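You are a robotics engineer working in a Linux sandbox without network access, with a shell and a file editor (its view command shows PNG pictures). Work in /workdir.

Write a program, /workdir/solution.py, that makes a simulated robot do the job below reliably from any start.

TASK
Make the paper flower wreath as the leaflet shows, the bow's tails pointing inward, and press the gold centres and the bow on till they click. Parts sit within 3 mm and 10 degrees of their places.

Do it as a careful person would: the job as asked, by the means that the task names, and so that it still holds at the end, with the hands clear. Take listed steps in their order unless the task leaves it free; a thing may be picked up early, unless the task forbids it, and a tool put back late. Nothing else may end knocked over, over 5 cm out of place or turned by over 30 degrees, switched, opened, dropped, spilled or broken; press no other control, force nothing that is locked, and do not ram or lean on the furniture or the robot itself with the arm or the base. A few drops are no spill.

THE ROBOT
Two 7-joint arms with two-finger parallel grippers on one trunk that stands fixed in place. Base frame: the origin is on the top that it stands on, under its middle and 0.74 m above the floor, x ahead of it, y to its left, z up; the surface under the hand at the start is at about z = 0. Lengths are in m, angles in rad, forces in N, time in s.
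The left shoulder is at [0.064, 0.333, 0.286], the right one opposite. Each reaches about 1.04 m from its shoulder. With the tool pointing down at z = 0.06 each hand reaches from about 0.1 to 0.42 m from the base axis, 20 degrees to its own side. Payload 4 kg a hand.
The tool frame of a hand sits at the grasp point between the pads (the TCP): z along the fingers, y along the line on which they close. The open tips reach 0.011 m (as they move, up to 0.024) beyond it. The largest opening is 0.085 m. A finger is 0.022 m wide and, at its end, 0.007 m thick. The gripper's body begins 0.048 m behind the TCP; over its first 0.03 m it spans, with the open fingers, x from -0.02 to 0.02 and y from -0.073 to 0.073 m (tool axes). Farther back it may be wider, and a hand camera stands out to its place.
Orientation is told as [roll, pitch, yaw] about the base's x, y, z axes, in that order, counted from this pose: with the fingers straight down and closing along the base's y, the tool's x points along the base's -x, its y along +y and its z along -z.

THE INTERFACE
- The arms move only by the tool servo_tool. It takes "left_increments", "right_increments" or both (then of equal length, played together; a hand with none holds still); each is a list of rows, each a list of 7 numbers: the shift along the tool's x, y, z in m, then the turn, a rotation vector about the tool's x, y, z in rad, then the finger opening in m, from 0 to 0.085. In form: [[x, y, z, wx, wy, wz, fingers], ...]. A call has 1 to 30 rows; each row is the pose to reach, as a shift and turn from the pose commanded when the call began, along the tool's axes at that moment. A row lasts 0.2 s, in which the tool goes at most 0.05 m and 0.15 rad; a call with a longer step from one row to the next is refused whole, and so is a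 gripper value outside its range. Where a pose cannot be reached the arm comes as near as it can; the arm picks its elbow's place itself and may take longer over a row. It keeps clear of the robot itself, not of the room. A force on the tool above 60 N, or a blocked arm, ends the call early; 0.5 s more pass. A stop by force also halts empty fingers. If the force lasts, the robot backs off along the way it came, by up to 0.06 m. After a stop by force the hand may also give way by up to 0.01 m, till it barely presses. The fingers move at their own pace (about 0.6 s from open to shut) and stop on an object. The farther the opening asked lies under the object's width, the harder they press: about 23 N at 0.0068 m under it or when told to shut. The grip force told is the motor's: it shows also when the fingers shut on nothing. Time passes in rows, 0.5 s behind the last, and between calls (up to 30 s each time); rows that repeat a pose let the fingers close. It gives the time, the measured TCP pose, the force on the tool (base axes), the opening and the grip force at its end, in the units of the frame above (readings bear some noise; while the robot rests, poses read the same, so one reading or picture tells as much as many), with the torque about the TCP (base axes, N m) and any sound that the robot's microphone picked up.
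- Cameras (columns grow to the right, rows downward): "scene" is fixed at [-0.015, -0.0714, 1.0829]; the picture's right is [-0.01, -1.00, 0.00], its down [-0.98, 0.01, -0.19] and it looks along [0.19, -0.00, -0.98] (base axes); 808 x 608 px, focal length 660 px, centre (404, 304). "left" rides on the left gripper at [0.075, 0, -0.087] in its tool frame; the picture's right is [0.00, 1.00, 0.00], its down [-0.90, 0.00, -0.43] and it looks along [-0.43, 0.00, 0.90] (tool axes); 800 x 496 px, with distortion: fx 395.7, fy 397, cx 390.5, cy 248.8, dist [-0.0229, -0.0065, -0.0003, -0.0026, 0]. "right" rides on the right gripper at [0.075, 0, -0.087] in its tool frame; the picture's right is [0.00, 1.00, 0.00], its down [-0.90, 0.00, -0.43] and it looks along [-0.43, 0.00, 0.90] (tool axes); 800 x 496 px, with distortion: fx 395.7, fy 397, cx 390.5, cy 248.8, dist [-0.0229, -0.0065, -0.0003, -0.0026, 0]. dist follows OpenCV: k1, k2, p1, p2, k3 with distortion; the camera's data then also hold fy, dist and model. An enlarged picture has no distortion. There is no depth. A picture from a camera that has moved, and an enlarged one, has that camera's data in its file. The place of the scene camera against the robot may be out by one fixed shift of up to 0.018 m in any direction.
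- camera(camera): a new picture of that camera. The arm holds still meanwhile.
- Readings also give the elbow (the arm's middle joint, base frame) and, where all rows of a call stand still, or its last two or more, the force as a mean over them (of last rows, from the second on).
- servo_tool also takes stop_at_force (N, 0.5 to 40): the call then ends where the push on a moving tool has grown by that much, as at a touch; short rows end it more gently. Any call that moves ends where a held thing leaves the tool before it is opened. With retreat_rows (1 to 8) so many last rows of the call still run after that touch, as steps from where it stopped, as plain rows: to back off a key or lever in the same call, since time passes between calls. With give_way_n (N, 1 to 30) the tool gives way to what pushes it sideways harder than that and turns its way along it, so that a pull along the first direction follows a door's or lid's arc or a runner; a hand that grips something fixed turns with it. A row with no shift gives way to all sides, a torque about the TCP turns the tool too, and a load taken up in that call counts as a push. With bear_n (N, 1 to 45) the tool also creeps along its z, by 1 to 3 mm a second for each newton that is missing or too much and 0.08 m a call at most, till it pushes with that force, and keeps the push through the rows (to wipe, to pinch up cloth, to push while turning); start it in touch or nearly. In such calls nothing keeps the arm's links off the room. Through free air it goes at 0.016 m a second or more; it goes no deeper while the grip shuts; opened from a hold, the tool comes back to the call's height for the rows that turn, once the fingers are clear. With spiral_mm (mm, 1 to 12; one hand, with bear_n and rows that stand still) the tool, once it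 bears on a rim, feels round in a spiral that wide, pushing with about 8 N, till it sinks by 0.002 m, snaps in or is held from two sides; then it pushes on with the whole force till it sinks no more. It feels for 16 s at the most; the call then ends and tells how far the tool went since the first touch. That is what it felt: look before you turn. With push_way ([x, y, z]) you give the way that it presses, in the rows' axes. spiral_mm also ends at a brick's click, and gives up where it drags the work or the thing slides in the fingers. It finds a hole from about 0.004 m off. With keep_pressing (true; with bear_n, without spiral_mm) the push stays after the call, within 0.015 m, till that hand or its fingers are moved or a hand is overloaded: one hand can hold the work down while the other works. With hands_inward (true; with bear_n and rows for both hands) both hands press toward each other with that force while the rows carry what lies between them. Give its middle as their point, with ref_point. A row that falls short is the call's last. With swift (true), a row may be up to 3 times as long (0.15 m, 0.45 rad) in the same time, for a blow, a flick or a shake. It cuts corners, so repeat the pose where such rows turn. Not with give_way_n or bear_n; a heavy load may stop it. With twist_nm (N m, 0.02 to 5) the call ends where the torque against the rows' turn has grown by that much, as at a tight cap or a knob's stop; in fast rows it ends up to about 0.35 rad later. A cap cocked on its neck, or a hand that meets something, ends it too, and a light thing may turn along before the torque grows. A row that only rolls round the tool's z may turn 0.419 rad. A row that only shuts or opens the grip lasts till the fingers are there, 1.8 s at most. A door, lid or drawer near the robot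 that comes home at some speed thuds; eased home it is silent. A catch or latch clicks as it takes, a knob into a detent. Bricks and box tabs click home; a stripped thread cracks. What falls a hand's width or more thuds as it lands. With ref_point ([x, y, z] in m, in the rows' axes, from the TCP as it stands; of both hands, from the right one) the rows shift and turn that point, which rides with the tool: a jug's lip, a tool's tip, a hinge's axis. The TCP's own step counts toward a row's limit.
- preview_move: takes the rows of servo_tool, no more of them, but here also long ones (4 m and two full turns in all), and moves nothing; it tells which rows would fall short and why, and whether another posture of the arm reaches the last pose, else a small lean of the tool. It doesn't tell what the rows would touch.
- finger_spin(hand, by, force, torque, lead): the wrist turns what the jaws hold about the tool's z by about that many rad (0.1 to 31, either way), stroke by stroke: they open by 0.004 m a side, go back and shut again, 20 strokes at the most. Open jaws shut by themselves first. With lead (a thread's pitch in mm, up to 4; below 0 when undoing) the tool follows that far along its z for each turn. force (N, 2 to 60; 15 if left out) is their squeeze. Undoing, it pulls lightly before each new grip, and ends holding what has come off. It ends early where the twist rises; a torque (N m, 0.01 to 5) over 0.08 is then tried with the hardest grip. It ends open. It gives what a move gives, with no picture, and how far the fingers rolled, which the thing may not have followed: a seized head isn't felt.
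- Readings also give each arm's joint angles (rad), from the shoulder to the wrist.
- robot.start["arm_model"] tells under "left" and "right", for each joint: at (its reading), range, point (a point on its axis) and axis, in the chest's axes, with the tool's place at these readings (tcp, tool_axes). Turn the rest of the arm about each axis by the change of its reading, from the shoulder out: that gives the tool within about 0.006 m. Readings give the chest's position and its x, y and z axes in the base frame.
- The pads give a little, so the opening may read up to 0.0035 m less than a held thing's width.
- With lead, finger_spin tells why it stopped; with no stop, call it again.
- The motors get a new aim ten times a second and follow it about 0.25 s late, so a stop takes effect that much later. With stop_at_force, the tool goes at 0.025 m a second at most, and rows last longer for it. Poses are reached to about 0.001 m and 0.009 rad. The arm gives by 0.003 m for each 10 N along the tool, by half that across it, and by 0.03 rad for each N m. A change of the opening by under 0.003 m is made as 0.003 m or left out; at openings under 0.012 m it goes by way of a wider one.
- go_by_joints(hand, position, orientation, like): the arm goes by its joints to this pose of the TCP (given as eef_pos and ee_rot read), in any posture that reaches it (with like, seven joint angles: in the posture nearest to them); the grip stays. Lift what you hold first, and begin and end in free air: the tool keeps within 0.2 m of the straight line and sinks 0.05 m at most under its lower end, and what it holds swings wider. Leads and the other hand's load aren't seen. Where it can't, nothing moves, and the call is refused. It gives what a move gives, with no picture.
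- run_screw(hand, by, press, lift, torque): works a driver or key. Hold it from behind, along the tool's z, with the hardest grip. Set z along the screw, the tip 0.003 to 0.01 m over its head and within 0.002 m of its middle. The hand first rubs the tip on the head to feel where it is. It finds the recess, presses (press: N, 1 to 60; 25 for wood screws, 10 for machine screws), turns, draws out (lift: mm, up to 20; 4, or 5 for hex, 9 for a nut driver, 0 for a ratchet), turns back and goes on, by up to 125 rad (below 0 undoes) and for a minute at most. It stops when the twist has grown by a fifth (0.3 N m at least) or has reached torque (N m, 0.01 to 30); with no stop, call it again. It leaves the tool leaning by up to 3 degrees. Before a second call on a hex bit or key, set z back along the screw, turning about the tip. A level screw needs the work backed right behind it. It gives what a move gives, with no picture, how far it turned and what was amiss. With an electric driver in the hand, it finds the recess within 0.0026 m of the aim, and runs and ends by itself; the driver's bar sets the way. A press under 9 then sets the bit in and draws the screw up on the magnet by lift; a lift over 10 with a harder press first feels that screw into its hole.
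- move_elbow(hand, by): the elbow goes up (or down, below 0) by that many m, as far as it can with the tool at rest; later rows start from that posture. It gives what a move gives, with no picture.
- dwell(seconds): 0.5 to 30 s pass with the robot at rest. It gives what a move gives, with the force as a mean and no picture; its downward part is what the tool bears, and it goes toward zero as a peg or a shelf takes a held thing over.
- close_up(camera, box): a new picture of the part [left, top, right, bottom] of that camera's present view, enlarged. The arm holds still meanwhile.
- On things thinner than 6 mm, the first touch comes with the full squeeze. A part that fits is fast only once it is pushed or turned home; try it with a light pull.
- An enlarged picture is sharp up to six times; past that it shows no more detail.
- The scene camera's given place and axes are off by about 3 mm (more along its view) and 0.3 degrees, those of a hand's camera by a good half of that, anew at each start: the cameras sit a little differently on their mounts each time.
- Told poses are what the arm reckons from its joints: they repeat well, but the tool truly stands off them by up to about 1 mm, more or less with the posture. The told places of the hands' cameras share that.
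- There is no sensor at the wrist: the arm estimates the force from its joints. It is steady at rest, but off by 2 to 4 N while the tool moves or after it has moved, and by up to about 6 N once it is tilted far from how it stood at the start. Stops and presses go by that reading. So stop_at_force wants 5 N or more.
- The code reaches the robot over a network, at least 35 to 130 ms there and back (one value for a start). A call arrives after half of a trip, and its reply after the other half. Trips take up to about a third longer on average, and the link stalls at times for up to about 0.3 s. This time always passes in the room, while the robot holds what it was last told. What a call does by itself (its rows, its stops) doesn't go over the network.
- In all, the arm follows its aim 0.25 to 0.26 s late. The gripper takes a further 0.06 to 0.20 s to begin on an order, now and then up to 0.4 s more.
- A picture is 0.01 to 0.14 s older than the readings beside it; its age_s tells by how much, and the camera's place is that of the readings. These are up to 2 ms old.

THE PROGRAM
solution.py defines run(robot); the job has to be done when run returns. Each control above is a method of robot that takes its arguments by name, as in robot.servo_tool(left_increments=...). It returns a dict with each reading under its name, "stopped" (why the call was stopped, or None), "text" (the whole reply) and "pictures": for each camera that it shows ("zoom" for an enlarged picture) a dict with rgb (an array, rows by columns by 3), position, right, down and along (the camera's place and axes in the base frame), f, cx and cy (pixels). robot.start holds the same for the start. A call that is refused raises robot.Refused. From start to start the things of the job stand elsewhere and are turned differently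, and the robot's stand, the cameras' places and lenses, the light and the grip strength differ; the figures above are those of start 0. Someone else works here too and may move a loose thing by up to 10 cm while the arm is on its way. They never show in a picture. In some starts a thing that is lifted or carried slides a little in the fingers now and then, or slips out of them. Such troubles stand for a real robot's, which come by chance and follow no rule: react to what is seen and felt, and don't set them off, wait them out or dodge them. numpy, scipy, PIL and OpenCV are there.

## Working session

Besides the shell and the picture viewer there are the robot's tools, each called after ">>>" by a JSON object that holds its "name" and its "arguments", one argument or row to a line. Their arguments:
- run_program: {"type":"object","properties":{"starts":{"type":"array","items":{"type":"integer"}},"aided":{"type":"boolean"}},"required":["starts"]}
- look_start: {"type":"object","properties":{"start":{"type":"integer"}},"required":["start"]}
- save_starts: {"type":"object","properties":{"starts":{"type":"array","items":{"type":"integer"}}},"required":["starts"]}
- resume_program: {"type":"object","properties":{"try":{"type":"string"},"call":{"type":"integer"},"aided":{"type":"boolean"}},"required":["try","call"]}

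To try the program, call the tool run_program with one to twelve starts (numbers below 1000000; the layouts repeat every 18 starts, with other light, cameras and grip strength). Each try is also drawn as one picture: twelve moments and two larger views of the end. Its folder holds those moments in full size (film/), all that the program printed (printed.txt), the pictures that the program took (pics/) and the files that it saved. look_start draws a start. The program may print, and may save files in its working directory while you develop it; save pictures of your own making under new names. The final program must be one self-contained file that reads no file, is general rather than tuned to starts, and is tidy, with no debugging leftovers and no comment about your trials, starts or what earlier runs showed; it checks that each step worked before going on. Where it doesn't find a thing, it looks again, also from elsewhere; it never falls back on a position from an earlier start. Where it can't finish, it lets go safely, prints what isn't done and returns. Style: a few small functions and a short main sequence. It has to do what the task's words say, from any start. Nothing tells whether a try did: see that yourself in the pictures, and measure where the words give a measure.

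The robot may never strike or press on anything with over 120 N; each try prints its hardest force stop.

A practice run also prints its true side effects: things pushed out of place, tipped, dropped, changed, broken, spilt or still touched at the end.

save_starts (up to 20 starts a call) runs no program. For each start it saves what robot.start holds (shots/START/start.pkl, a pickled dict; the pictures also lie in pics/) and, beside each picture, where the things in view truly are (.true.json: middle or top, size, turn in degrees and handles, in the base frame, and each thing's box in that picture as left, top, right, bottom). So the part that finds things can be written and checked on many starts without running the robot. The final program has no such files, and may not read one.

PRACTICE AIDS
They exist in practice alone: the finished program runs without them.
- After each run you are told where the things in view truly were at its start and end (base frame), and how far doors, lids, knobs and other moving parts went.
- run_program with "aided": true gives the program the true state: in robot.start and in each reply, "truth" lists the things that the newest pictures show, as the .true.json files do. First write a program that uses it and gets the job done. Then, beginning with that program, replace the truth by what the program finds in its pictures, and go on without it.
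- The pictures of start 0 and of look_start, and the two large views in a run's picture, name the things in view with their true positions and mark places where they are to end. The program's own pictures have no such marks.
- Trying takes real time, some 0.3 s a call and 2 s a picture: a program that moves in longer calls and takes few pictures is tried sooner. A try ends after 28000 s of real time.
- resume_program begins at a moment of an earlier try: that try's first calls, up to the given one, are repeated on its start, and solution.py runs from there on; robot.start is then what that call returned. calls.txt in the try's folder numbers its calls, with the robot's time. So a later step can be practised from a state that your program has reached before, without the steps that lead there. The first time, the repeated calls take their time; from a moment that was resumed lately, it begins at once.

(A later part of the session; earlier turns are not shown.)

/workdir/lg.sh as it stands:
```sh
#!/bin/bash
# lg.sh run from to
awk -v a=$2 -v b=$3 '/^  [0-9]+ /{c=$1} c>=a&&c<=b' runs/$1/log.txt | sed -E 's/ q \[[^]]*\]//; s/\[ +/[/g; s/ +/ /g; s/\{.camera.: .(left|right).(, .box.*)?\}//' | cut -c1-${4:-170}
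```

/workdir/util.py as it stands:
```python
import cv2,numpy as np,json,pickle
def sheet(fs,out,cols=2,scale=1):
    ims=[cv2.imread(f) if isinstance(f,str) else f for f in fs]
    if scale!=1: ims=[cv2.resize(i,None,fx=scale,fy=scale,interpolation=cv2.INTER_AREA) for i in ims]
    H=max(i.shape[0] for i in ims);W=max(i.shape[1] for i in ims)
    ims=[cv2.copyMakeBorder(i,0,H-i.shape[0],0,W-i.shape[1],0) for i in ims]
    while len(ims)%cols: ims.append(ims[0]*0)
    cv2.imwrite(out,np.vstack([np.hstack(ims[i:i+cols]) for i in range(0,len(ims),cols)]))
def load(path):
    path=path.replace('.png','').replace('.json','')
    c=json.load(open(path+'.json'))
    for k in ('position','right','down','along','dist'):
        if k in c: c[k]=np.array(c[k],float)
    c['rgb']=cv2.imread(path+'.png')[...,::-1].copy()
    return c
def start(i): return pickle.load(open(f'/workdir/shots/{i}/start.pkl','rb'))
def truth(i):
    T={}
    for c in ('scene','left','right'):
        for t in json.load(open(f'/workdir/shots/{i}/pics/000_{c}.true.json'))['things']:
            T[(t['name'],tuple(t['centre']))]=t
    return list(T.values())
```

```bash
cd /workdir && ./lg.sh 029_start30 543 580 135 | grep -v "camera" | cut -c1-125 | head -60; ls runs/029_start30/d05[3-7]*
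```

```text
 543 t902 go l [352.5 406.6 74.6] [0.2 0. 90.1] w 22.2 g 0.0 F [-0.5, -0.5, -0.2] 
 way left cost 0.1 clear [120.001 171.586 187.682] width 0.0125 direct True
 rough (352.9,406.4,0.0) yaw -90.0 tilt 0.0 -> (352.9,406.4,0.0) yaw -90.0 tilt 0.0 0.77
 545 close_up 
 rough (352.9,406.4,0.0) yaw -90.0 tilt 0.0 -> (352.7,406.2,0.0) yaw -90.0 tilt 0.0 0.69
 rough (352.9,406.4,0.0) yaw -90.0 tilt 0.0 -> (352.9,404.6,0.0) yaw 84.0 tilt 0.0 0.62
 rough (352.9,406.4,0.0) yaw -90.0 tilt 0.0 -> (353.0,406.6,0.0) yaw -93.0 tilt 0.0 0.57
 rough (352.9,406.4,0.0) yaw -90.0 tilt 0.0 -> (352.4,407.2,0.0) yaw -84.0 tilt 0.0 0.72
 rough (352.9,406.4,0.0) yaw -90.0 tilt 0.0 -> (352.7,404.2,0.0) yaw -15.0 tilt 0.0 0.72
 546 t906 se l [352.3 406.3 49.1] [0.3 0. 90. ] w 22.2 g 0.0 F [0.1, 1.1, 1.7] 
 547 t908 se l [352.9 406.3 28.6] [0.3 0. 90. ] w 22.2 g 0.2 F [-1.5, 1.8, 2.4] 
 548 t910 se l [352.9 406.3 28.6] [0.3 0. 90. ] w 12.5 g 27.4 F [-1.6, 1.7, 2.5] 
 549 t912 se l [352.6 405.8 75.1] [0.1 -0.1 90. ] w 12.5 g 27.2 F [-1.4, 0.8, -0.9] 
 550 t915 go l [276.7 193.7 75. ] [0.2 0. 52. ] w 12.5 g 27.3 F [0.7, 2.1, 0.1] 
 way left cost 0.3 clear [156.453 264.42 123.656] 
 551 close_up 
 peg [249.269 158.545 24.5 ] [250.228 158.096 24.5 ]
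 552 close_up 
 rough (276.6,193.7,46.4) yaw -128.0 tilt 0.1 -> (277.5,194.1,46.4) yaw -128.0 tilt 0.1 0.75
 slid 1.0 hold (0.8,-0.4,-28.6) yaw 180.0 tilt 0.3
 553 t917 se l [249.4 157.7 74.9] [0.3 0. 52.1] w 12.5 g 27.5 F [-1.3, 1.9, 0.6] 
 554 t918 se l [249.6 157.5 58. ] [0.3 0. 52.1] w 12.5 g 27.2 F [-1.5, 1.9, 0.3] 
 555 close_up 
 rough (250.3,158.0,29.4) yaw -127.9 tilt 0.0 -> (250.0,157.8,29.4) yaw -127.9 tilt 0.0 0.73
 slid 0.4 hold (0.5,-0.3,-28.6) yaw 180.0 tilt 0.3
 556 t920 se l [249.4 158. 54.4] [0.3 0. 52.1] w 12.5 g 27.5 F [-0.8, 0.0, 0.4] 
 557 t922 se l [249.6 157.9 53. ] [0.3 0. 52.1] w 12.5 g 27.0 F [-0.8, 0.1, 1.6] {'stopped': "stopped in row 6 (left hand): t
 558 close_up 
 rough (250.0,158.2,24.4) yaw -127.9 tilt 0.0 -> (250.1,158.1,24.4) yaw -127.9 tilt 0.0 0.72
 slid 0.1 hold (0.5,-0.4,-28.6) yaw 180.0 tilt 0.3
 559 t924 se l [249.7 157.2 74.7] [0.3 0. 52.1] w 12.5 g 27.2 F [-0.5, 1.1, -1.9] 
 560 t925 go l [263.8 201.3 75.5] [0.3 0. 71.8] w 12.5 g 27.4 F [-2.3, -1.0, 0.7] 
 way left cost 0.0 clear [165.227 263.933 127.084] 
 561 close_up 
 peg [250.228 158.096 24.5 ] [250.027 158.004 24.5 ]
 562 close_up 
 rough (264.2,201.7,46.9) yaw -108.2 tilt 0.0 -> (263.7,201.1,46.9) yaw -108.2 tilt 0.0 0.75
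 slid 0.8 hold (-0.2,-0.1,-28.6) yaw 180.0 tilt 0.3
 563 t927 se l [249.6 157.5 75.1] [0.3 0.1 71.9] w 12.5 g 27.3 F [-0.9, 2.1, 0.4] 
 564 t928 se l [249.6 157.6 57.8] [0.3 0. 71.8] w 12.5 g 28.0 F [-1.0, 0.4, 2.0] 
 565 close_up 
 rough (249.5,157.4,29.2) yaw -108.2 tilt 0.0 -> (250.3,158.4,29.2) yaw -108.2 tilt 0.0 0.69
 slid 1.3 hold (1.0,-0.6,-28.6) yaw 180.0 tilt 0.3
 566 t930 se l [249.2 156.7 54.6] [0.3 0.1 71.8] w 12.5 g 26.5 F [-0.6, 0.5, 1.8] 
 567 t932 se l [249.7 155.4 51.7] [0.2 0.3 71.8] w 12.5 g 27.5 F [-1.1, -1.0, 2.5] {'stopped': "stopped in row 8 (left hand):
 568 close_up 
 rough (250.4,156.1,23.1) yaw -108.2 tilt 0.3 -> (249.8,155.7,23.1) yaw -108.2 tilt 0.3 0.7
 slid 0.7 hold (0.5,-0.1,-28.6) yaw 180.0 tilt 0.3
 569 t934 se l [249.4 155.5 75. ] [0.1 0.2 71.8] w 12.5 g 27.4 F [-0.4, 0.6, -1.2] 
 570 t936 go l [263.2 200.1 75.1] [0.2 0.2 71.8] w 12.5 g 27.3 F [-0.9, -0.3, 0.2] 
 way left cost 0.1 clear [165.168 263.95 127.26 ] 
 571 close_up 
 peg [250.027 158.004 24.5 ] [250.112 158.048 24.5 ]
 572 close_up 
 rough (263.3,200.5,46.5) yaw -108.2 tilt 0.2 -> (263.6,200.2,46.5) yaw -108.2 tilt 0.2 0.74
 slid 0.3 hold (0.3,-0.4,-28.6) yaw 180.0 tilt 0.3
 573 t938 se l [249.4 158.8 74.9] [0.2 0.2 71.8] w 12.5 g 27.6 F [-1.0, 2.5, 0.5] 
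 574 t939 se l [249.8 158.8 58.2] [0.2 0.2 71.8] w 12.5 g 27.1 F [-0.8, 1.1, 0.8] 
 575 close_up 
 rough (250.2,158.9,29.6) yaw -108.2 tilt 0.2 -> (250.3,159.3,29.6) yaw -108.2 tilt 0.2 0.69
runs/029_start30/d0539_close57.jpg
runs/029_start30/d0539_close60.jpg
runs/029_start30/d0539_close65.jpg
runs/029_start30/d0539_close74.jpg
runs/029_start30/d0539_close75.jpg
runs/029_start30/d0542_close57.jpg
runs/029_start30/d0542_close63.jpg
runs/029_start30/d0542_close68.jpg
runs/029_start30/d0542_close69.jpg
runs/029_start30/d0542_close72.jpg
runs/029_start30/d0545_close57.jpg
runs/029_start30/d0545_close61.jpg
runs/029_start30/d0545_close69.jpg
runs/029_start30/d0545_close71.jpg
runs/029_start30/d0545_close72.jpg
runs/029_start30/d0551_peg.jpg
runs/029_start30/d0552_close74.jpg
runs/029_start30/d0555_close72.jpg
runs/029_start30/d0558_close71.jpg
runs/029_start30/d0561_peg.jpg
runs/029_start30/d0562_close74.jpg
runs/029_start30/d0565_close68.jpg
runs/029_start30/d0568_close70.jpg
runs/029_start30/d0571_peg.jpg
runs/029_start30/d0572_close73.jpg
runs/029_start30/d0575_close69.jpg
runs/029_start30/d0578_close72.jpg
```

```bash
cd /workdir && cat > sh.py <<'E'
import sys,cv2,numpy as np
from util import *
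ims=[cv2.resize(cv2.imread(f),(260,260)) for f in sys.argv[1:]]
sheet(ims,'/workdir/v/a.png',min(5,len(ims)))
E
cd runs/029_start30; python -c "
import sys;sys.path.insert(0,'/workdir')
import cv2,glob
from util import *
fs=['d0511*','d0515*','d0519*','d0539_close75*','d0545_close69*','d0545_close72*','d0552*']
ims=[]
for f in fs:
    g=sorted(glob.glob(f)); ims.append(cv2.resize(cv2.imread(g[-1]),(260,260)))
sheet(ims,'/workdir/v/a.png',4)"
```

```text
(no output)
```

View /workdir/v/a.png

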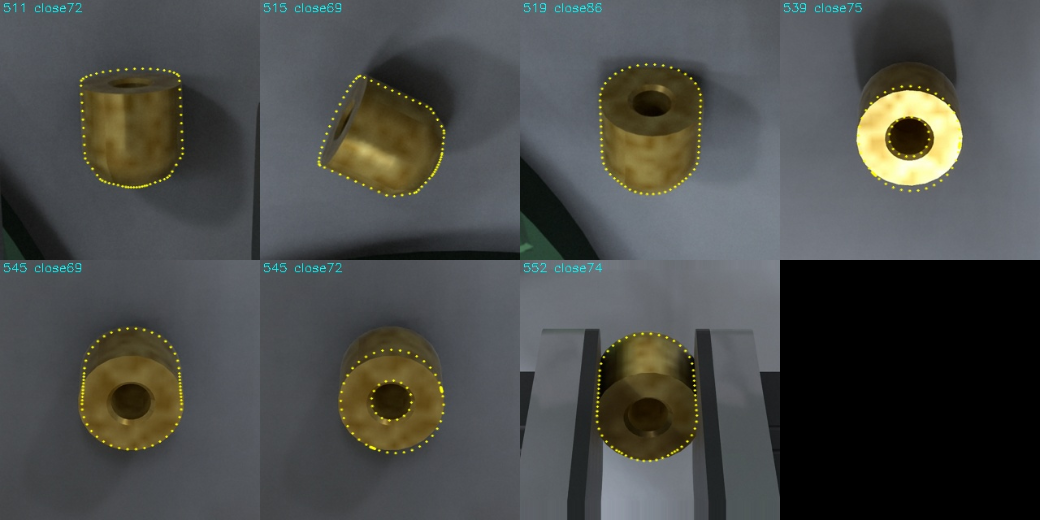

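```bash
cd /workdir; ls; wc -l src/*; cat build.sh; cat src/a_kit.py
```

```text
build.sh
cal1.py
cal2.py
cal3.py
core.py
dev.py
e1.py
e2.py
e3.py
e4.py
g1.py
g2.py
g3.py
lay.py
lg.sh
lib0.py
lib1.py
pics
pv.py
runs
sh.py
shots
slips.py
solution.py
src
src_bak1
src_bak2
start0
sub.py
t_bow.py
t_bow2.py
t_bow3.py
t_bow4.py
t_bow5.py
t_cs.py
t_cs2.py
t_cs3.py
t_cs4.py
t_dbg.py
t_dbg2.py
t_dbg3.py
t_det.py
t_g.py
t_leaf.py
t_lie.py
t_lie2.py
t_plan.py
t_rt.py
t_sq.py
t_top.py
t_v.py
t_vis.py
util.py
v
x1.py
x2.py
x3.py
x4.py
x5.py
x6.py
x7.py
  239 src/a_kit.py
  296 src/b_vision.py
  209 src/c_arm.py
  145 src/d_room.py
  204 src/e_table.py
  329 src/f_job.py
 1422 total
#!/bin/bash
# build.sh [dev]
cd /workdir
cat src/a_kit.py src/b_vision.py src/c_arm.py src/d_room.py src/e_table.py src/f_job.py > core.py
if [ "$1" = dev ]; then cat core.py dev.py $2 > solution.py; else cp core.py solution.py; fi
python -c "import solution"
"""Makes the paper flower wreath.

Each part is found in the pictures, taken with the arm and posture that clear the room best,
measured in the fingers, lined up over its peg, put on and checked. Lengths are in m, angles in
rad, and a pose is a 4 x 4 matrix in the base frame.
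"""
import heapq
from collections.abc import Sequence
from dataclasses import dataclass
from itertools import product

import cv2
import numpy as np
from scipy.ndimage import map_coordinates
from scipy.optimize import least_squares
from scipy.spatial.transform import Rotation

MM = 0.001
DEG = np.pi / 180
LEVEL = np.array([1, 1, 0])
ALL_ROUND = np.arange(0, 360, 30) * DEG


class Setback(Exception):
    """A step did not work; it may be tried again."""


class Impasse(Exception):
    """The job cannot be finished."""


# ---------------------------------------------------------------- geometry

def pose(position=(0, 0, 0), yaw=0.0, tilt=(0, 0)):
    """A pose turned by yaw about z, then by the rotation vector tilt about the base's x and y."""
    result = np.eye(4)
    result[:3, :3] = (Rotation.from_rotvec([*tilt, 0]) * Rotation.from_euler("z", yaw)).as_matrix()
    result[:3, 3] = position
    return result


def shifted(frame, x=0.0, y=0.0, z=0.0):
    return pose((x, y, z)) @ frame


def apply(frame, points):
    return np.asarray(points) @ frame[:3, :3].T + frame[:3, 3]


def yaw_of(frame):
    return np.arctan2(frame[1, 0] - frame[0, 1], frame[0, 0] + frame[1, 1])


def tilt_of(frame):
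    return np.arccos(min(1.0, abs(frame[2, 2])))


def levelled(frame, share=0.0):
    """The frame with only a share of its tilt left."""
    return pose(frame[:3, 3], yaw_of(frame), share * tilt_of(frame) * unit(np.array([-frame[1, 2], frame[0, 2]])))


def agree(a, b, distance, angle):
    """Whether two poses differ by less than a distance and an angle."""
    change = np.linalg.inv(a) @ b
    return length(change[:3, 3]) < distance and max(abs(yaw_of(change)), tilt_of(change)) < angle


def wrap(angle, period=2 * np.pi):
    return (angle + period / 2) % period - period / 2


def length(vectors):
    return np.linalg.norm(vectors, axis=-1)


def unit(vector):
    return vector / (length(vector) + 1e-12)


def circle(radius, z, count=24):
    angles = np.linspace(0, 2 * np.pi, count + 1)
    return np.stack([radius * np.cos(angles), radius * np.sin(angles), np.full(count + 1, z)], 1)


def edges(corners, spacing=np.inf, margin=0.0):
    """Short pieces (start, end) spread along a polyline, leaving out a margin at its corners."""
    pieces = []
    for a, b in zip(np.array(corners[:-1], float), np.array(corners[1:], float)):
        span = length(b - a)
        count = max(1, round(span / spacing))
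        for along in margin + (span - 2 * margin) * (np.arange(count) + 0.5) / count:
            pieces.append([a + (b - a) * along / span, a + (b - a) * (along / span + 0.01)])
    return np.array(pieces)


# ---------------------------------------------------------------- the kit and the leaflet's plan

@dataclass(frozen=True, eq=False)
class Grip:
    """A way to take a part between the pads."""
    yaws: Sequence          # of the hand against the part, in degrees
    width: float
    height: float           # of the fingertips over the part's base
    squeeze: float          # by which the fingers are told to stand closer than the width
    leans: Sequence         # of the hand as it takes the part, in degrees; the best comes first
    mounts: bool = False    # whether it holds the part well enough to put it on a peg
    edge: float = 0.0       # how far the part is from the middle of the pads
    sink: float = 0.0       # by which the hand aims lower, so that the fingertips bear on the part
    tipped: float = 0.0     # lean of the hand at which a fallen part tips back onto its base


@dataclass(frozen=True, eq=False)
class Lie:
    """A way in which a part may lie: how it then looks, and how it can be taken."""
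    period: float           # turn after which it looks the same; 0 if it is round
    grips: tuple
    outline: np.ndarray
    marks: np.ndarray = None    # edges of its dark print, which lies to their left
    body: np.ndarray = None     # points on it, where its outline depends on the view


@dataclass(frozen=True, eq=False)
class Shape:
    """A kind of part. Its origin is the lower end of its hole."""
    radius: float           # of the circle that holds it
    areas: tuple            # least and most that it covers, seen from above
    seat: float             # height of its base on the wreath
    yaw: float              # on the wreath, whose y axis points to the bow
    floor: float            # height that the fingertips keep to clear the layer below
    clicks: bool
    upright: Lie
    fallen: tuple


GENTLE, FIRM = 0.0035, 0.008
ANY_LEAN = sorted(range(-30, 31, 6), key=abs)


def petal_height(radius):
    """The height (mm) of a petal's face over the flower's base, at a radius (mm)."""
    return 3.4 + 0.305 * (radius - 8.5)


def flower_lies(rim, vein_end, flats, tips):
    """Six petals with veins on one face; rim holds their radii (mm) at 0, 7, ... 28 degrees."""
    def on_petal(x, y):
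        return x, y, petal_height(np.hypot(x, y))

    def sixfold(*lines):
        return np.concatenate([apply(pose(yaw=k * 60 * DEG), np.concatenate(lines)) for k in range(6)]) * MM

    angles = np.arange(-28, 29, 7) * DEG
    petal = edges([on_petal(r * np.cos(a), r * np.sin(a)) for r, a in zip(np.r_[rim[:0:-1], rim], angles)])
    strip = [on_petal(x, y) for x, y in
             ((8.5, -0.35), (vein_end, -0.35), (vein_end, 0.35), (8.5, 0.35), (8.5, -0.35))]
    ends = np.concatenate([edges(strip[1:3]), edges(strip[3:5])])
    sides = [edges(side, (vein_end - 8.5) / 4, 0.7) for side in (strip[0:2], strip[2:4])]
    top = on_petal(rim[0], 0)[2]
    hole = edges(circle(2.4, 0, 18))[:3]
    grips = (Grip(range(0, 360, 60), flats, 0.0012, GENTLE, [0], mounts=True),
             Grip(range(30, 360, 60), tips, 0.0012, GENTLE, ANY_LEAN),
             Grip([*range(18, 360, 60), *range(30, 360, 60), *range(42, 360, 60)], tips, 0.0012, GENTLE, [0],
                  edge=0.006))
    by_hub = Grip(range(0, 360, 30), 0.0135, (top - 2.3) * MM, 0.002, [-8], edge=-0.006, sink=0.0022,
                  tipped=86 * DEG)
    return (Lie(60 * DEG, grips, sixfold(petal, sides[0], hole[:1] + (0, 0, 3)), sixfold(ends, ends, *sides)),
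            (Lie(60 * DEG, (by_hub,), sixfold(petal - (0, 0, 0.8), hole) * (1, 1, -1) + (0, 0, top * MM)),))


def centre_lies():
    """A cylinder with a dome; once fallen it rests at any slant, with its hole toward its +x."""
    body = np.concatenate([circle(r, z, 36)[:-1] for r, z in ((6, 0), (6, 9.5), (4.4, 12), (2, 13))]) * MM
    across = tuple(Grip([yaw], 0.0125, 0.002, FIRM, ANY_LEAN, edge=0.006, tipped=70 * DEG) for yaw in (0, 180))
    fallen = []
    for slant in (90, 120, 150, 180):
        frame = pose(tilt=(0, -slant * DEG)) @ pose((0, 0, -0.0065))
        frame = shifted(frame, z=-apply(frame, body)[:, 2].min())
        hole = apply(frame, edges(circle(2.4 * MM, 0, 16)))
        fallen.append(Lie(360 * DEG, across, hole[:0] if slant == 90 else hole, body=apply(frame, body)))
    grip = Grip(range(0, 360, 20), 0.0125, 0.0048, FIRM, ANY_LEAN, mounts=True)
    return Lie(0, (grip,), hole[:0], body=body), tuple(fallen)


def bow_lies():
    """Two loops with dark insets and two tails, which point along its -y."""
    inset = edges([(8.4, -1.6, 10.2), (25.5, -7.3, 10.2), (25.5, 8.7, 10.2), (8.4, 1.6, 10.2),
                   (8.4, -1.6, 10.2)], 3, 1) * MM
    loop = edges([(7, -4.4, 10.2), (29, -11.5, 10.2), (29, 13.3, 10.2), (7, 4.8, 10.2)], 4, 3) * MM
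    tail = edges([(2.4, -9, 1.4), (9.1, -29.8, 1.4), (13, -23.8, 1.4), (19.9, -25, 1.4),
                  (12.2, -9, 1.4)], 3, 0.5) * MM

    def mirrored(*lines):
        return np.concatenate([*lines, np.concatenate(lines)[:, ::-1] * (-1, 1, 1)])

    grips = (Grip([0, 180], 0.014, 0.003, GENTLE, ANY_LEAN, mounts=True),
             Grip([90, 270], 0.0584, 0.0035, GENTLE, ANY_LEAN))
    by_loops = Grip([270], 0.0584, 0.003, GENTLE, sorted(ANY_LEAN), tipped=78 * DEG)
    return (Lie(360 * DEG, grips, mirrored(inset, loop, tail), mirrored(inset)),
            (Lie(360 * DEG, (by_loops,), mirrored(loop, tail) * (1, 1, 0) + (0, 0, 0.0115)),))


SHAPES = {
    "leaf": Shape(0.0285, (1200e-6, 2700e-6), 0.009, 0, 0.011, False,
                  *flower_lies([28.3, 27.4, 25.3, 22.7, 18.7], 23.95, 0.0507, 0.057)),
    "large": Shape(0.024, (1120e-6, 2300e-6), 0.012, 30 * DEG, 0.020, False,
                   *flower_lies([23.8, 23.6, 23.2, 21.9, 18.6], 19.94, 0.0452, 0.048)),
    "small": Shape(0.0166, (500e-6, 1120e-6), 0.015, 0, 0.0215, False,
                   *flower_lies([16.6, 16.5, 16.1, 15.3, 13.0], 13.85, 0.0316, 0.0335)),
    "centre": Shape(0.006, (30e-6, 350e-6), 0.018, 0, 0.021, True, *centre_lies()),
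    "bow": Shape(0.032, (550e-6, 2000e-6), 0.009, 0, 0.010, True, *bow_lies()),
}

RING_INNER, RING_OUTER, RING_TOP, PEG_CIRCLE = 0.047, 0.095, 0.009, 0.071
PEGS = {"white": (200 * DEG, 0.0245), "red": (270 * DEG, 0.0245), "blue": (340 * DEG, 0.0245),
        "bow": (90 * DEG, 0.017)}      # bearing on the ring, height of the tip
FLOWERS = ("white", "red", "blue")
STEPS = ([("leaf", "green", peg) for peg in FLOWERS]            # shape, colour, peg
         + [("large", peg, peg) for peg in FLOWERS]
         + [("small", peg, peg) for peg in FLOWERS]
         + [("centre", "gold", peg) for peg in FLOWERS]
         + [("bow", "purple", "bow")])

# The leaflet's frame lies at the middle of its foot, x toward its back. Its drawings of the ring
# are given by their middle (to the left, up the sheet) and their half height.
LEAFLET_HALF, LEAFLET_SHEET, LEAFLET_SLOPE, LEAFLET_DEPTH = 0.21, 0.30, 61.5 * DEG, 0.18
DRAWINGS = ((0.152, 0.19, 0.035), (0.051, 0.19, 0.035), (-0.05, 0.19, 0.035), (-0.15, 0.19, 0.035),
            (0.151, 0.058, 0.035), (-0.05, 0.07, 0.035), (-0.15, 0.065, 0.046))


def on_leaflet(left, up):
    return np.stack([0.003 + up * np.cos(LEAFLET_SLOPE), left, up * np.sin(LEAFLET_SLOPE)], -1)


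def peg_tip(ring, peg):
    bearing, height = PEGS[peg]
    return apply(ring, [PEG_CIRCLE * np.cos(bearing), PEG_CIRCLE * np.sin(bearing), height])
```

```bash
cd /workdir; cat src/b_vision.py
```

```text
# ---------------------------------------------------------------- pictures

HUES = {"red": (1.3, 0.1), "purple": (0.65, 0.9), "blue": (-0.46, 0.42), "green": (-0.42, -0.65),
        "gold": (0.27, -1.1)}       # log(R / G) and log(B / G) against the grey of the table


class Picture:
    """A picture without distortion, kept as the logarithm of its colours, with its camera."""

    def __init__(self, log, position, axes, focal, centre):
        self.log, self.position, self.axes = log, position, axes
        self.focal, self.centre = focal, centre

    @classmethod
    def of(cls, data, shift=0.0):
        rgb = np.ascontiguousarray(data["rgb"])
        focal = np.array([data["f"], data.get("fy", data["f"])])
        centre = np.array([data["cx"], data["cy"]])
        if data.get("dist") is not None:
            matrix = np.array([[focal[0], 0, centre[0]], [0, focal[1], centre[1]], [0, 0, 1]])
            rgb = cv2.undistort(rgb, matrix, np.array(data["dist"], float))
        axes = np.array([data["right"], data["down"], data["along"]], float)
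        return cls(np.log(rgb.astype(np.float32) + 8), np.add(data["position"], shift), axes,
                   focal, centre - 0.5)

    def depth(self, points):
        return (points - self.position) @ self.axes[2]

    def project(self, points):
        local = (points - self.position) @ self.axes.T
        return self.centre + self.focal * local[..., :2] / np.maximum(local[..., 2:], 1e-3)

    def at_height(self, pixel, z):
        ray = np.r_[(pixel - self.centre) / self.focal, 1] @ self.axes
        return self.position + ray * (z - self.position[2]) / ray[2]

    def box(self, point, half):
        """The pixels' box, of the picture's own proportions, that holds what is within half of point."""
        size = np.array(self.log.shape[1::-1])
        span = size * np.clip(2 * half * self.focal[1] / self.depth(point) / size[1], 1 / 6, 1)
        corner = np.clip(self.project(point) - span / 2, 0, size - span)
        return [int(value) for value in (*corner, *(corner + span))]

    def around(self, point, half, step):
        """The part within half of a point, resampled so that a pixel there measures step."""
        scale = max(self.depth(point), 0.02) / (self.focal * step)
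        size = round(half / step)
        offset = size - self.project(point) * scale
        log = self.log
        if scale[0] < 0.9:
            log = cv2.GaussianBlur(log, (0, 0), 0.4 / scale[0])
        log = cv2.warpAffine(log, np.c_[np.diag(scale), offset], (2 * size, 2 * size),
                             flags=cv2.INTER_CUBIC, borderMode=cv2.BORDER_REPLICATE)
        return Picture(log, self.position, self.axes, self.focal * scale,
                       self.centre * scale + offset)


def sample(image, pixels, order=1):
    return map_coordinates(image, [pixels[..., 1], pixels[..., 0]], order=order)


def blur(image, sigma):
    return cv2.GaussianBlur(image, (0, 0), sigma)


def goldness(log):
    """Positive on gold, near zero or below on the table, the ring and the flowers."""
    red, green, blue = np.moveaxis(log, -1, 0)
    return np.minimum(green - blue, 4 * (red - green) + 0.6) - 2 * np.maximum(red - green - 0.6, 0)


def edge_field(log, spread):
    """The direction of the edges at each pixel, as a complex number of twice their angle."""
    smooth = blur(log, 0.9)
    slope = (cv2.Sobel(smooth, cv2.CV_32F, 1, 0) + 1j * cv2.Sobel(smooth, cv2.CV_32F, 0, 1)) / 8
    field = (slope ** 2).sum(2) / ((np.abs(slope) ** 2).sum(2) + 0.02 ** 2)
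    return blur(field.real.astype(np.float32), spread) + 1j * blur(field.imag.astype(np.float32), spread)


def match(picture, outlines, point, reach, step=0.25 * MM, bonus=None):
    """Finds which of the outlines shows best near point: its index, its level shift and its score."""
    size = max(length(lines - point).max() for lines in outlines)
    view = picture.around(point, size + reach + 4 * step, step)
    field = edge_field(view.log, 1.5)
    span = round(reach / step)
    best = (0, np.zeros(3), -np.inf)
    for index, lines in enumerate(outlines):
        pixels = view.project(lines)
        along = (pixels[:, 1] - pixels[:, 0]) @ [1, 1j]
        corners = np.clip(np.round(pixels[:, 0]).astype(int) - span, 0, len(field) - 2 * span - 1)
        score = sum((field[v:v + 2 * span + 1, u:u + 2 * span + 1] * weight).real
                    for (u, v), weight in zip(corners, -np.conj(along / np.abs(along)) ** 2))
        score /= len(lines)
        if bonus is not None:
            low = len(field) // 2 - span
            score += bonus(view.log)[low:low + 2 * span + 1, low:low + 2 * span + 1]
        if score.max() > best[2]:
            move = np.array(np.unravel_index(score.argmax(), score.shape))[::-1] - span
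            best = (index, view.at_height(view.project(point) + move, point[2]) - point, score.max())
    return best


def refine(view, image, lines_at, start, reaches):
    """Fits the parameters of lines_at to edges of image that are darker on the lines' left.

    Gives the parameters and the share of the lines that then lie on an edge.
    """
    values = np.array(start, float)
    for reach in reaches:
        pixels = view.project(lines_at(values))
        along = pixels[:, 1] - pixels[:, 0]
        normals = along[:, ::-1] * [-1, 1] / length(along)[:, None]
        offsets = np.arange(-reach - 1, reach + 1.01, 0.125)
        profile = sample(image, pixels[:, :1] + offsets[:, None] * normals[:, None], 3)
        rise = profile[:, 16:] - profile[:, :-16]
        found = pixels[:, 0] + offsets[8:-8][rise.argmax(1), None] * normals
        clear = rise.max(1) > 0.3 * np.median(rise.max(1))

        def misses(trial):
            return ((view.project(lines_at(trial)[:, 0]) - found) * normals).sum(1) * clear

        values = least_squares(misses, values, loss="cauchy", f_scale=max(0.6, reach / 5)).x
    return values, np.mean(clear & (np.abs(misses(values)) < 1.0))


def nudged(frame, values):
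    """The frame shifted by three values in mm and turned by up to three more, in degrees."""
    result = shifted(frame, *values[:3] * MM)
    turn = np.r_[values[3:], 0, 0, 0][:3] * DEG
    result[:3, :3] = Rotation.from_rotvec(turn).as_matrix() @ frame[:3, :3]
    return result


def outline(picture, lie, frame):
    """The edges that a part so placed shows to the camera."""
    lines = apply(frame, lie.outline)
    if lie.body is None:
        return lines
    points = apply(frame, lie.body)
    hull = cv2.convexHull(picture.project(points).astype(np.float32), returnPoints=False)[:, 0]
    return np.concatenate([lines, edges(points[np.r_[hull, hull[0]]], 1 * MM)])


def rough_pose(picture, lie, guess, reach, turn=np.pi, step=0.5 * MM):
    """The guessed pose of a part, shifted level and turned onto its outline, and its score."""
    turn = min(turn, lie.period / 2)
    guesses = [guess @ pose(yaw=angle) for angle in np.arange(-turn, turn + DEG, 3 * DEG)]
    outlines = [outline(picture, lie, frame) for frame in guesses]
    index, shift, score = match(picture, outlines, guess[:3, 3], reach, step)
    return shifted(guesses[index], *shift), score


def close_pose(picture, lie, guess, reach, turn):
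    """The pose of a part in an enlarged picture, and its score; a print gives height and tilt, too."""
    frame, score = rough_pose(picture, lie, guess, reach, turn, 0.25 * MM if lie.body is None else 0.15 * MM)
    if lie.marks is None:
        return frame, score
    view = picture.around(frame[:3, 3], length(lie.marks).max() + 0.016, 0.1 * MM)
    values, share = refine(view, blur(view.log.mean(2), 1.4),
                           lambda trial: apply(nudged(frame, trial), lie.marks), np.zeros(6), (10, 7, 4, 3))
    return nudged(frame, values), share * (share > 0.75)


def find_peg(picture, guess, reach):
    """The middle of the flat tip of a peg near guess, or None."""
    def gold_core(log):
        return np.clip(blur(goldness(log), 4), 0, 0.5)

    rim = edges(circle(1 * MM, 0, 20)) + guess
    _, shift, score = match(picture, [rim], guess, reach, 0.08 * MM, gold_core)
    return guess + shift if score > 0.6 else None


def camera_shift(picture, tool, opening):
    """How far a hand's camera truly sits off its told place, judged by the pads, and how well they fit."""
    inner, sole = edges([(-11, 0, -36), (-11, 0, -6)], 3), edges([(-6, 0, 0), (7, 0, 0)], 3)
    tip, heel = edges([(11, 1, -3.7), (11, 6, -3.7)], 1), edges([(-11, 3, -37.5), (-11, 0.5, -37.5)], 1)
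    pad = np.concatenate([inner, sole, tip, heel])[:, ::-1] * MM + (0, opening / 2, tip_reach(opening))
    lines = apply(tool, np.concatenate([pad, pad[:, ::-1] * [1, -1, 1]]))
    values, share = refine(picture, blur(picture.log.mean(2), 0.7), lambda trial: lines - trial * MM,
                           np.zeros(3), (16, 12, 8, 4, 2))
    return tool[:3, :3].T @ values * MM, share


def find_leaflet(pictures):
    """The leaflet's frame, from where its green drawings show, and how well they do."""
    def drawn(scales):
        units = np.concatenate([circle(scale, 0, 7)[:-1] for scale in scales])
        return np.concatenate([on_leaflet(left + 0.045 * units[:, 0], up + half * units[:, 1])
                               for left, up, half in DRAWINGS])

    def green_share(places, points):
        return sum(sample(green, picture.project(places[:, None] + points), 0).mean(1)
                   for picture, green in zip(pictures, greens))

    logs = [picture.log - np.median(picture.log - picture.log[..., 1:2], axis=(0, 1)) for picture in pictures]
    greens = [blur((log @ (-1, 2, -1) > 0.22).astype(np.float32), 1.5) for log in logs]
    place, yaw = np.array([0.45, 0, 0]), 0.0
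    for reach, step, turn, turn_step, ink, paper in ((0.33, 0.015, 72, 6, (0.72, 0.8), (0.25, 1.25)),
                                                     (0.021, 0.003, 6, 1, (0.62, 0.88), (0.33, 1.12))):
        grid = np.arange(-reach, reach + 1e-6, step)
        places = place + np.array(list(product(grid, grid, [0])))
        yaws = yaw + np.arange(-turn, turn + 1, turn_step) * DEG
        scores = np.array([green_share(places, apply(pose(yaw=angle), drawn(ink)))
                           - green_share(places, apply(pose(yaw=angle), drawn(paper))) for angle in yaws])
        best = np.unravel_index(scores.argmax(), scores.shape)
        place, yaw = places[best[1]], yaws[best[0]]
    return pose(place, yaw), scores.max()


CELL, REGION = 0.002, 0.6       # the top view's grid; how far from the ring parts may lie
TABLE = np.stack(np.meshgrid(np.arange(-0.1, 0.9, CELL), np.arange(-0.8, 0.8, CELL), [0.005],
                             indexing="ij"), -1)[:, :, 0]


def cell_of(point):
    index = np.round((point[:2] - TABLE[0, 0, :2]) / CELL).astype(int)
    return tuple(np.clip(index, 0, np.array(TABLE.shape[:2]) - 1))


def top_view(picture, leaflet, spheres):
    """The table from above: a mask for each colour, and the mask of what the picture shows."""
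    shown = np.ones(picture.log.shape[:2], np.uint8)
    for *middle, radius in spheres:
        depth = picture.depth(np.array(middle))
        if depth > radius:
            pixel = np.round(picture.project(np.array(middle))).astype(int)
            cv2.circle(shown, tuple(pixel.tolist()), int(picture.focal[0] * radius / depth), 0, -1)
    pixels = picture.project(TABLE).astype(np.float32)
    shown = cv2.remap(shown, pixels, None, cv2.INTER_NEAREST) > 0

    local = apply(np.linalg.inv(leaflet), TABLE)
    eye = apply(np.linalg.inv(leaflet), picture.position)
    normal = np.array([-np.sin(LEAFLET_SLOPE), 0, np.cos(LEAFLET_SLOPE)])
    share = np.clip(eye @ normal / ((eye - local) @ normal + 1e-9), 0, 1)
    hit = eye + (local - eye) * share[..., None]
    shown &= ~((local[..., 0] > -0.008) & (np.abs(hit[..., 1]) < LEAFLET_HALF + 0.012)
               & (hit[..., 2] < LEAFLET_SHEET)) & (local[..., 0] < LEAFLET_DEPTH)
    distance = length(TABLE - picture.position)
    shown &= (distance < 2 * picture.position[2]) & (picture.depth(TABLE) > 0.02)

    log = cv2.remap(blur(picture.log, 0.6), pixels, None, cv2.INTER_LINEAR)
    if not shown.any():
        return {name: shown for name in (*HUES, "white")}, shown
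    tint = log[..., ::2] - log[..., 1:2]
    tint -= np.median(tint[shown & (length(tint) < 0.25)], axis=0)
    hue = (tint @ np.array([unit(np.array(value)) for value in HUES.values()]).T).argmax(-1)
    masks = {name: (hue == k) & (length(tint) > 0.42 * length(value)) & shown
             for k, (name, value) in enumerate(HUES.items())}
    light = np.where(shown, log.mean(-1), 9).astype(np.float32)
    ground = cv2.morphologyEx(light, cv2.MORPH_OPEN, cv2.getStructuringElement(cv2.MORPH_ELLIPSE, (29, 29)))
    bare = (shown & (length(tint) < 0.25) & (light > np.median(light[shown]) - 0.4)).astype(np.float32)
    ground = np.maximum(ground, cv2.blur(light * bare, (61, 61)) / (cv2.blur(bare, (61, 61)) + 1e-6))
    masks["white"] = (light > ground + 0.16) & (bare > 0)
    return masks, shown


def find_blobs(masks, shown):
    """Patches in a top view with the colour and size of a part: (kind, colour, place)."""
    kinds = {"green": ("leaf",), "gold": ("centre",), "purple": ("bow",)}
    inside = cv2.erode(shown.astype(np.uint8), np.ones((5, 5)))
    for colour, mask in masks.items():
        mask = cv2.morphologyEx(mask.astype(np.uint8), cv2.MORPH_CLOSE, np.ones((3, 3)))
        if colour == "white":
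            mask = cv2.morphologyEx(mask, cv2.MORPH_OPEN, np.ones((3, 3)))
        for contour in cv2.findContours(mask, cv2.RETR_EXTERNAL, cv2.CHAIN_APPROX_NONE)[0]:
            (column, row), radius = cv2.minEnclosingCircle(contour)
            area = (cv2.contourArea(contour) + len(contour) / 2 + 1) * CELL ** 2
            for kind in kinds.get(colour, ("large", "small")):
                least, most = SHAPES[kind].areas
                if (least < area < most and abs(radius * CELL - SHAPES[kind].radius) < 0.007
                        and inside[contour[:, 0, 1], contour[:, 0, 0]].mean() > 0.75):
                    yield kind, colour, (TABLE[0, 0] + CELL * np.array([row, column, 0])) * LEVEL


def find_ring(masks):
    """The middle of the ring in a top view, and the share of it that shows."""
    distance = length(np.mgrid[-58:59, -58:59].T * CELL)
    band = ((distance > RING_INNER) & (distance < RING_OUTER)).astype(np.float32)
    kernel = (band - (1 - band) * (distance < 0.115)) / band.sum()
    score = cv2.filter2D(masks["green"].astype(np.float32), -1, kernel.astype(np.float32))
    return TABLE[np.unravel_index(score.argmax(), score.shape)] * LEVEL, score.max()


def ring_pose(picture, middle):
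    """The ring's pose, from the uneven spacing of its pegs, and how well they show."""
    rims = np.concatenate([edges(circle(r, RING_TOP, 60)) for r in (RING_INNER, RING_OUTER)])
    _, shift, _ = match(picture, [rims + middle], middle, 0.01, 0.5 * MM)
    view = picture.around(middle, 0.12, 0.5 * MM)
    gold = cv2.dilate(np.clip(blur(goldness(view.log), 1.2), 0, 0.5), np.ones((5, 5)))
    rings = [pose(middle + shift, yaw) for yaw in np.arange(0, 360, 0.5) * DEG]
    tips = np.array([[peg_tip(ring, peg) for peg in PEGS] for ring in rings])
    score = sample(blur(gold, 2), view.project(tips)).mean(1) / 0.5
    return rings[score.argmax()], score.max()
```

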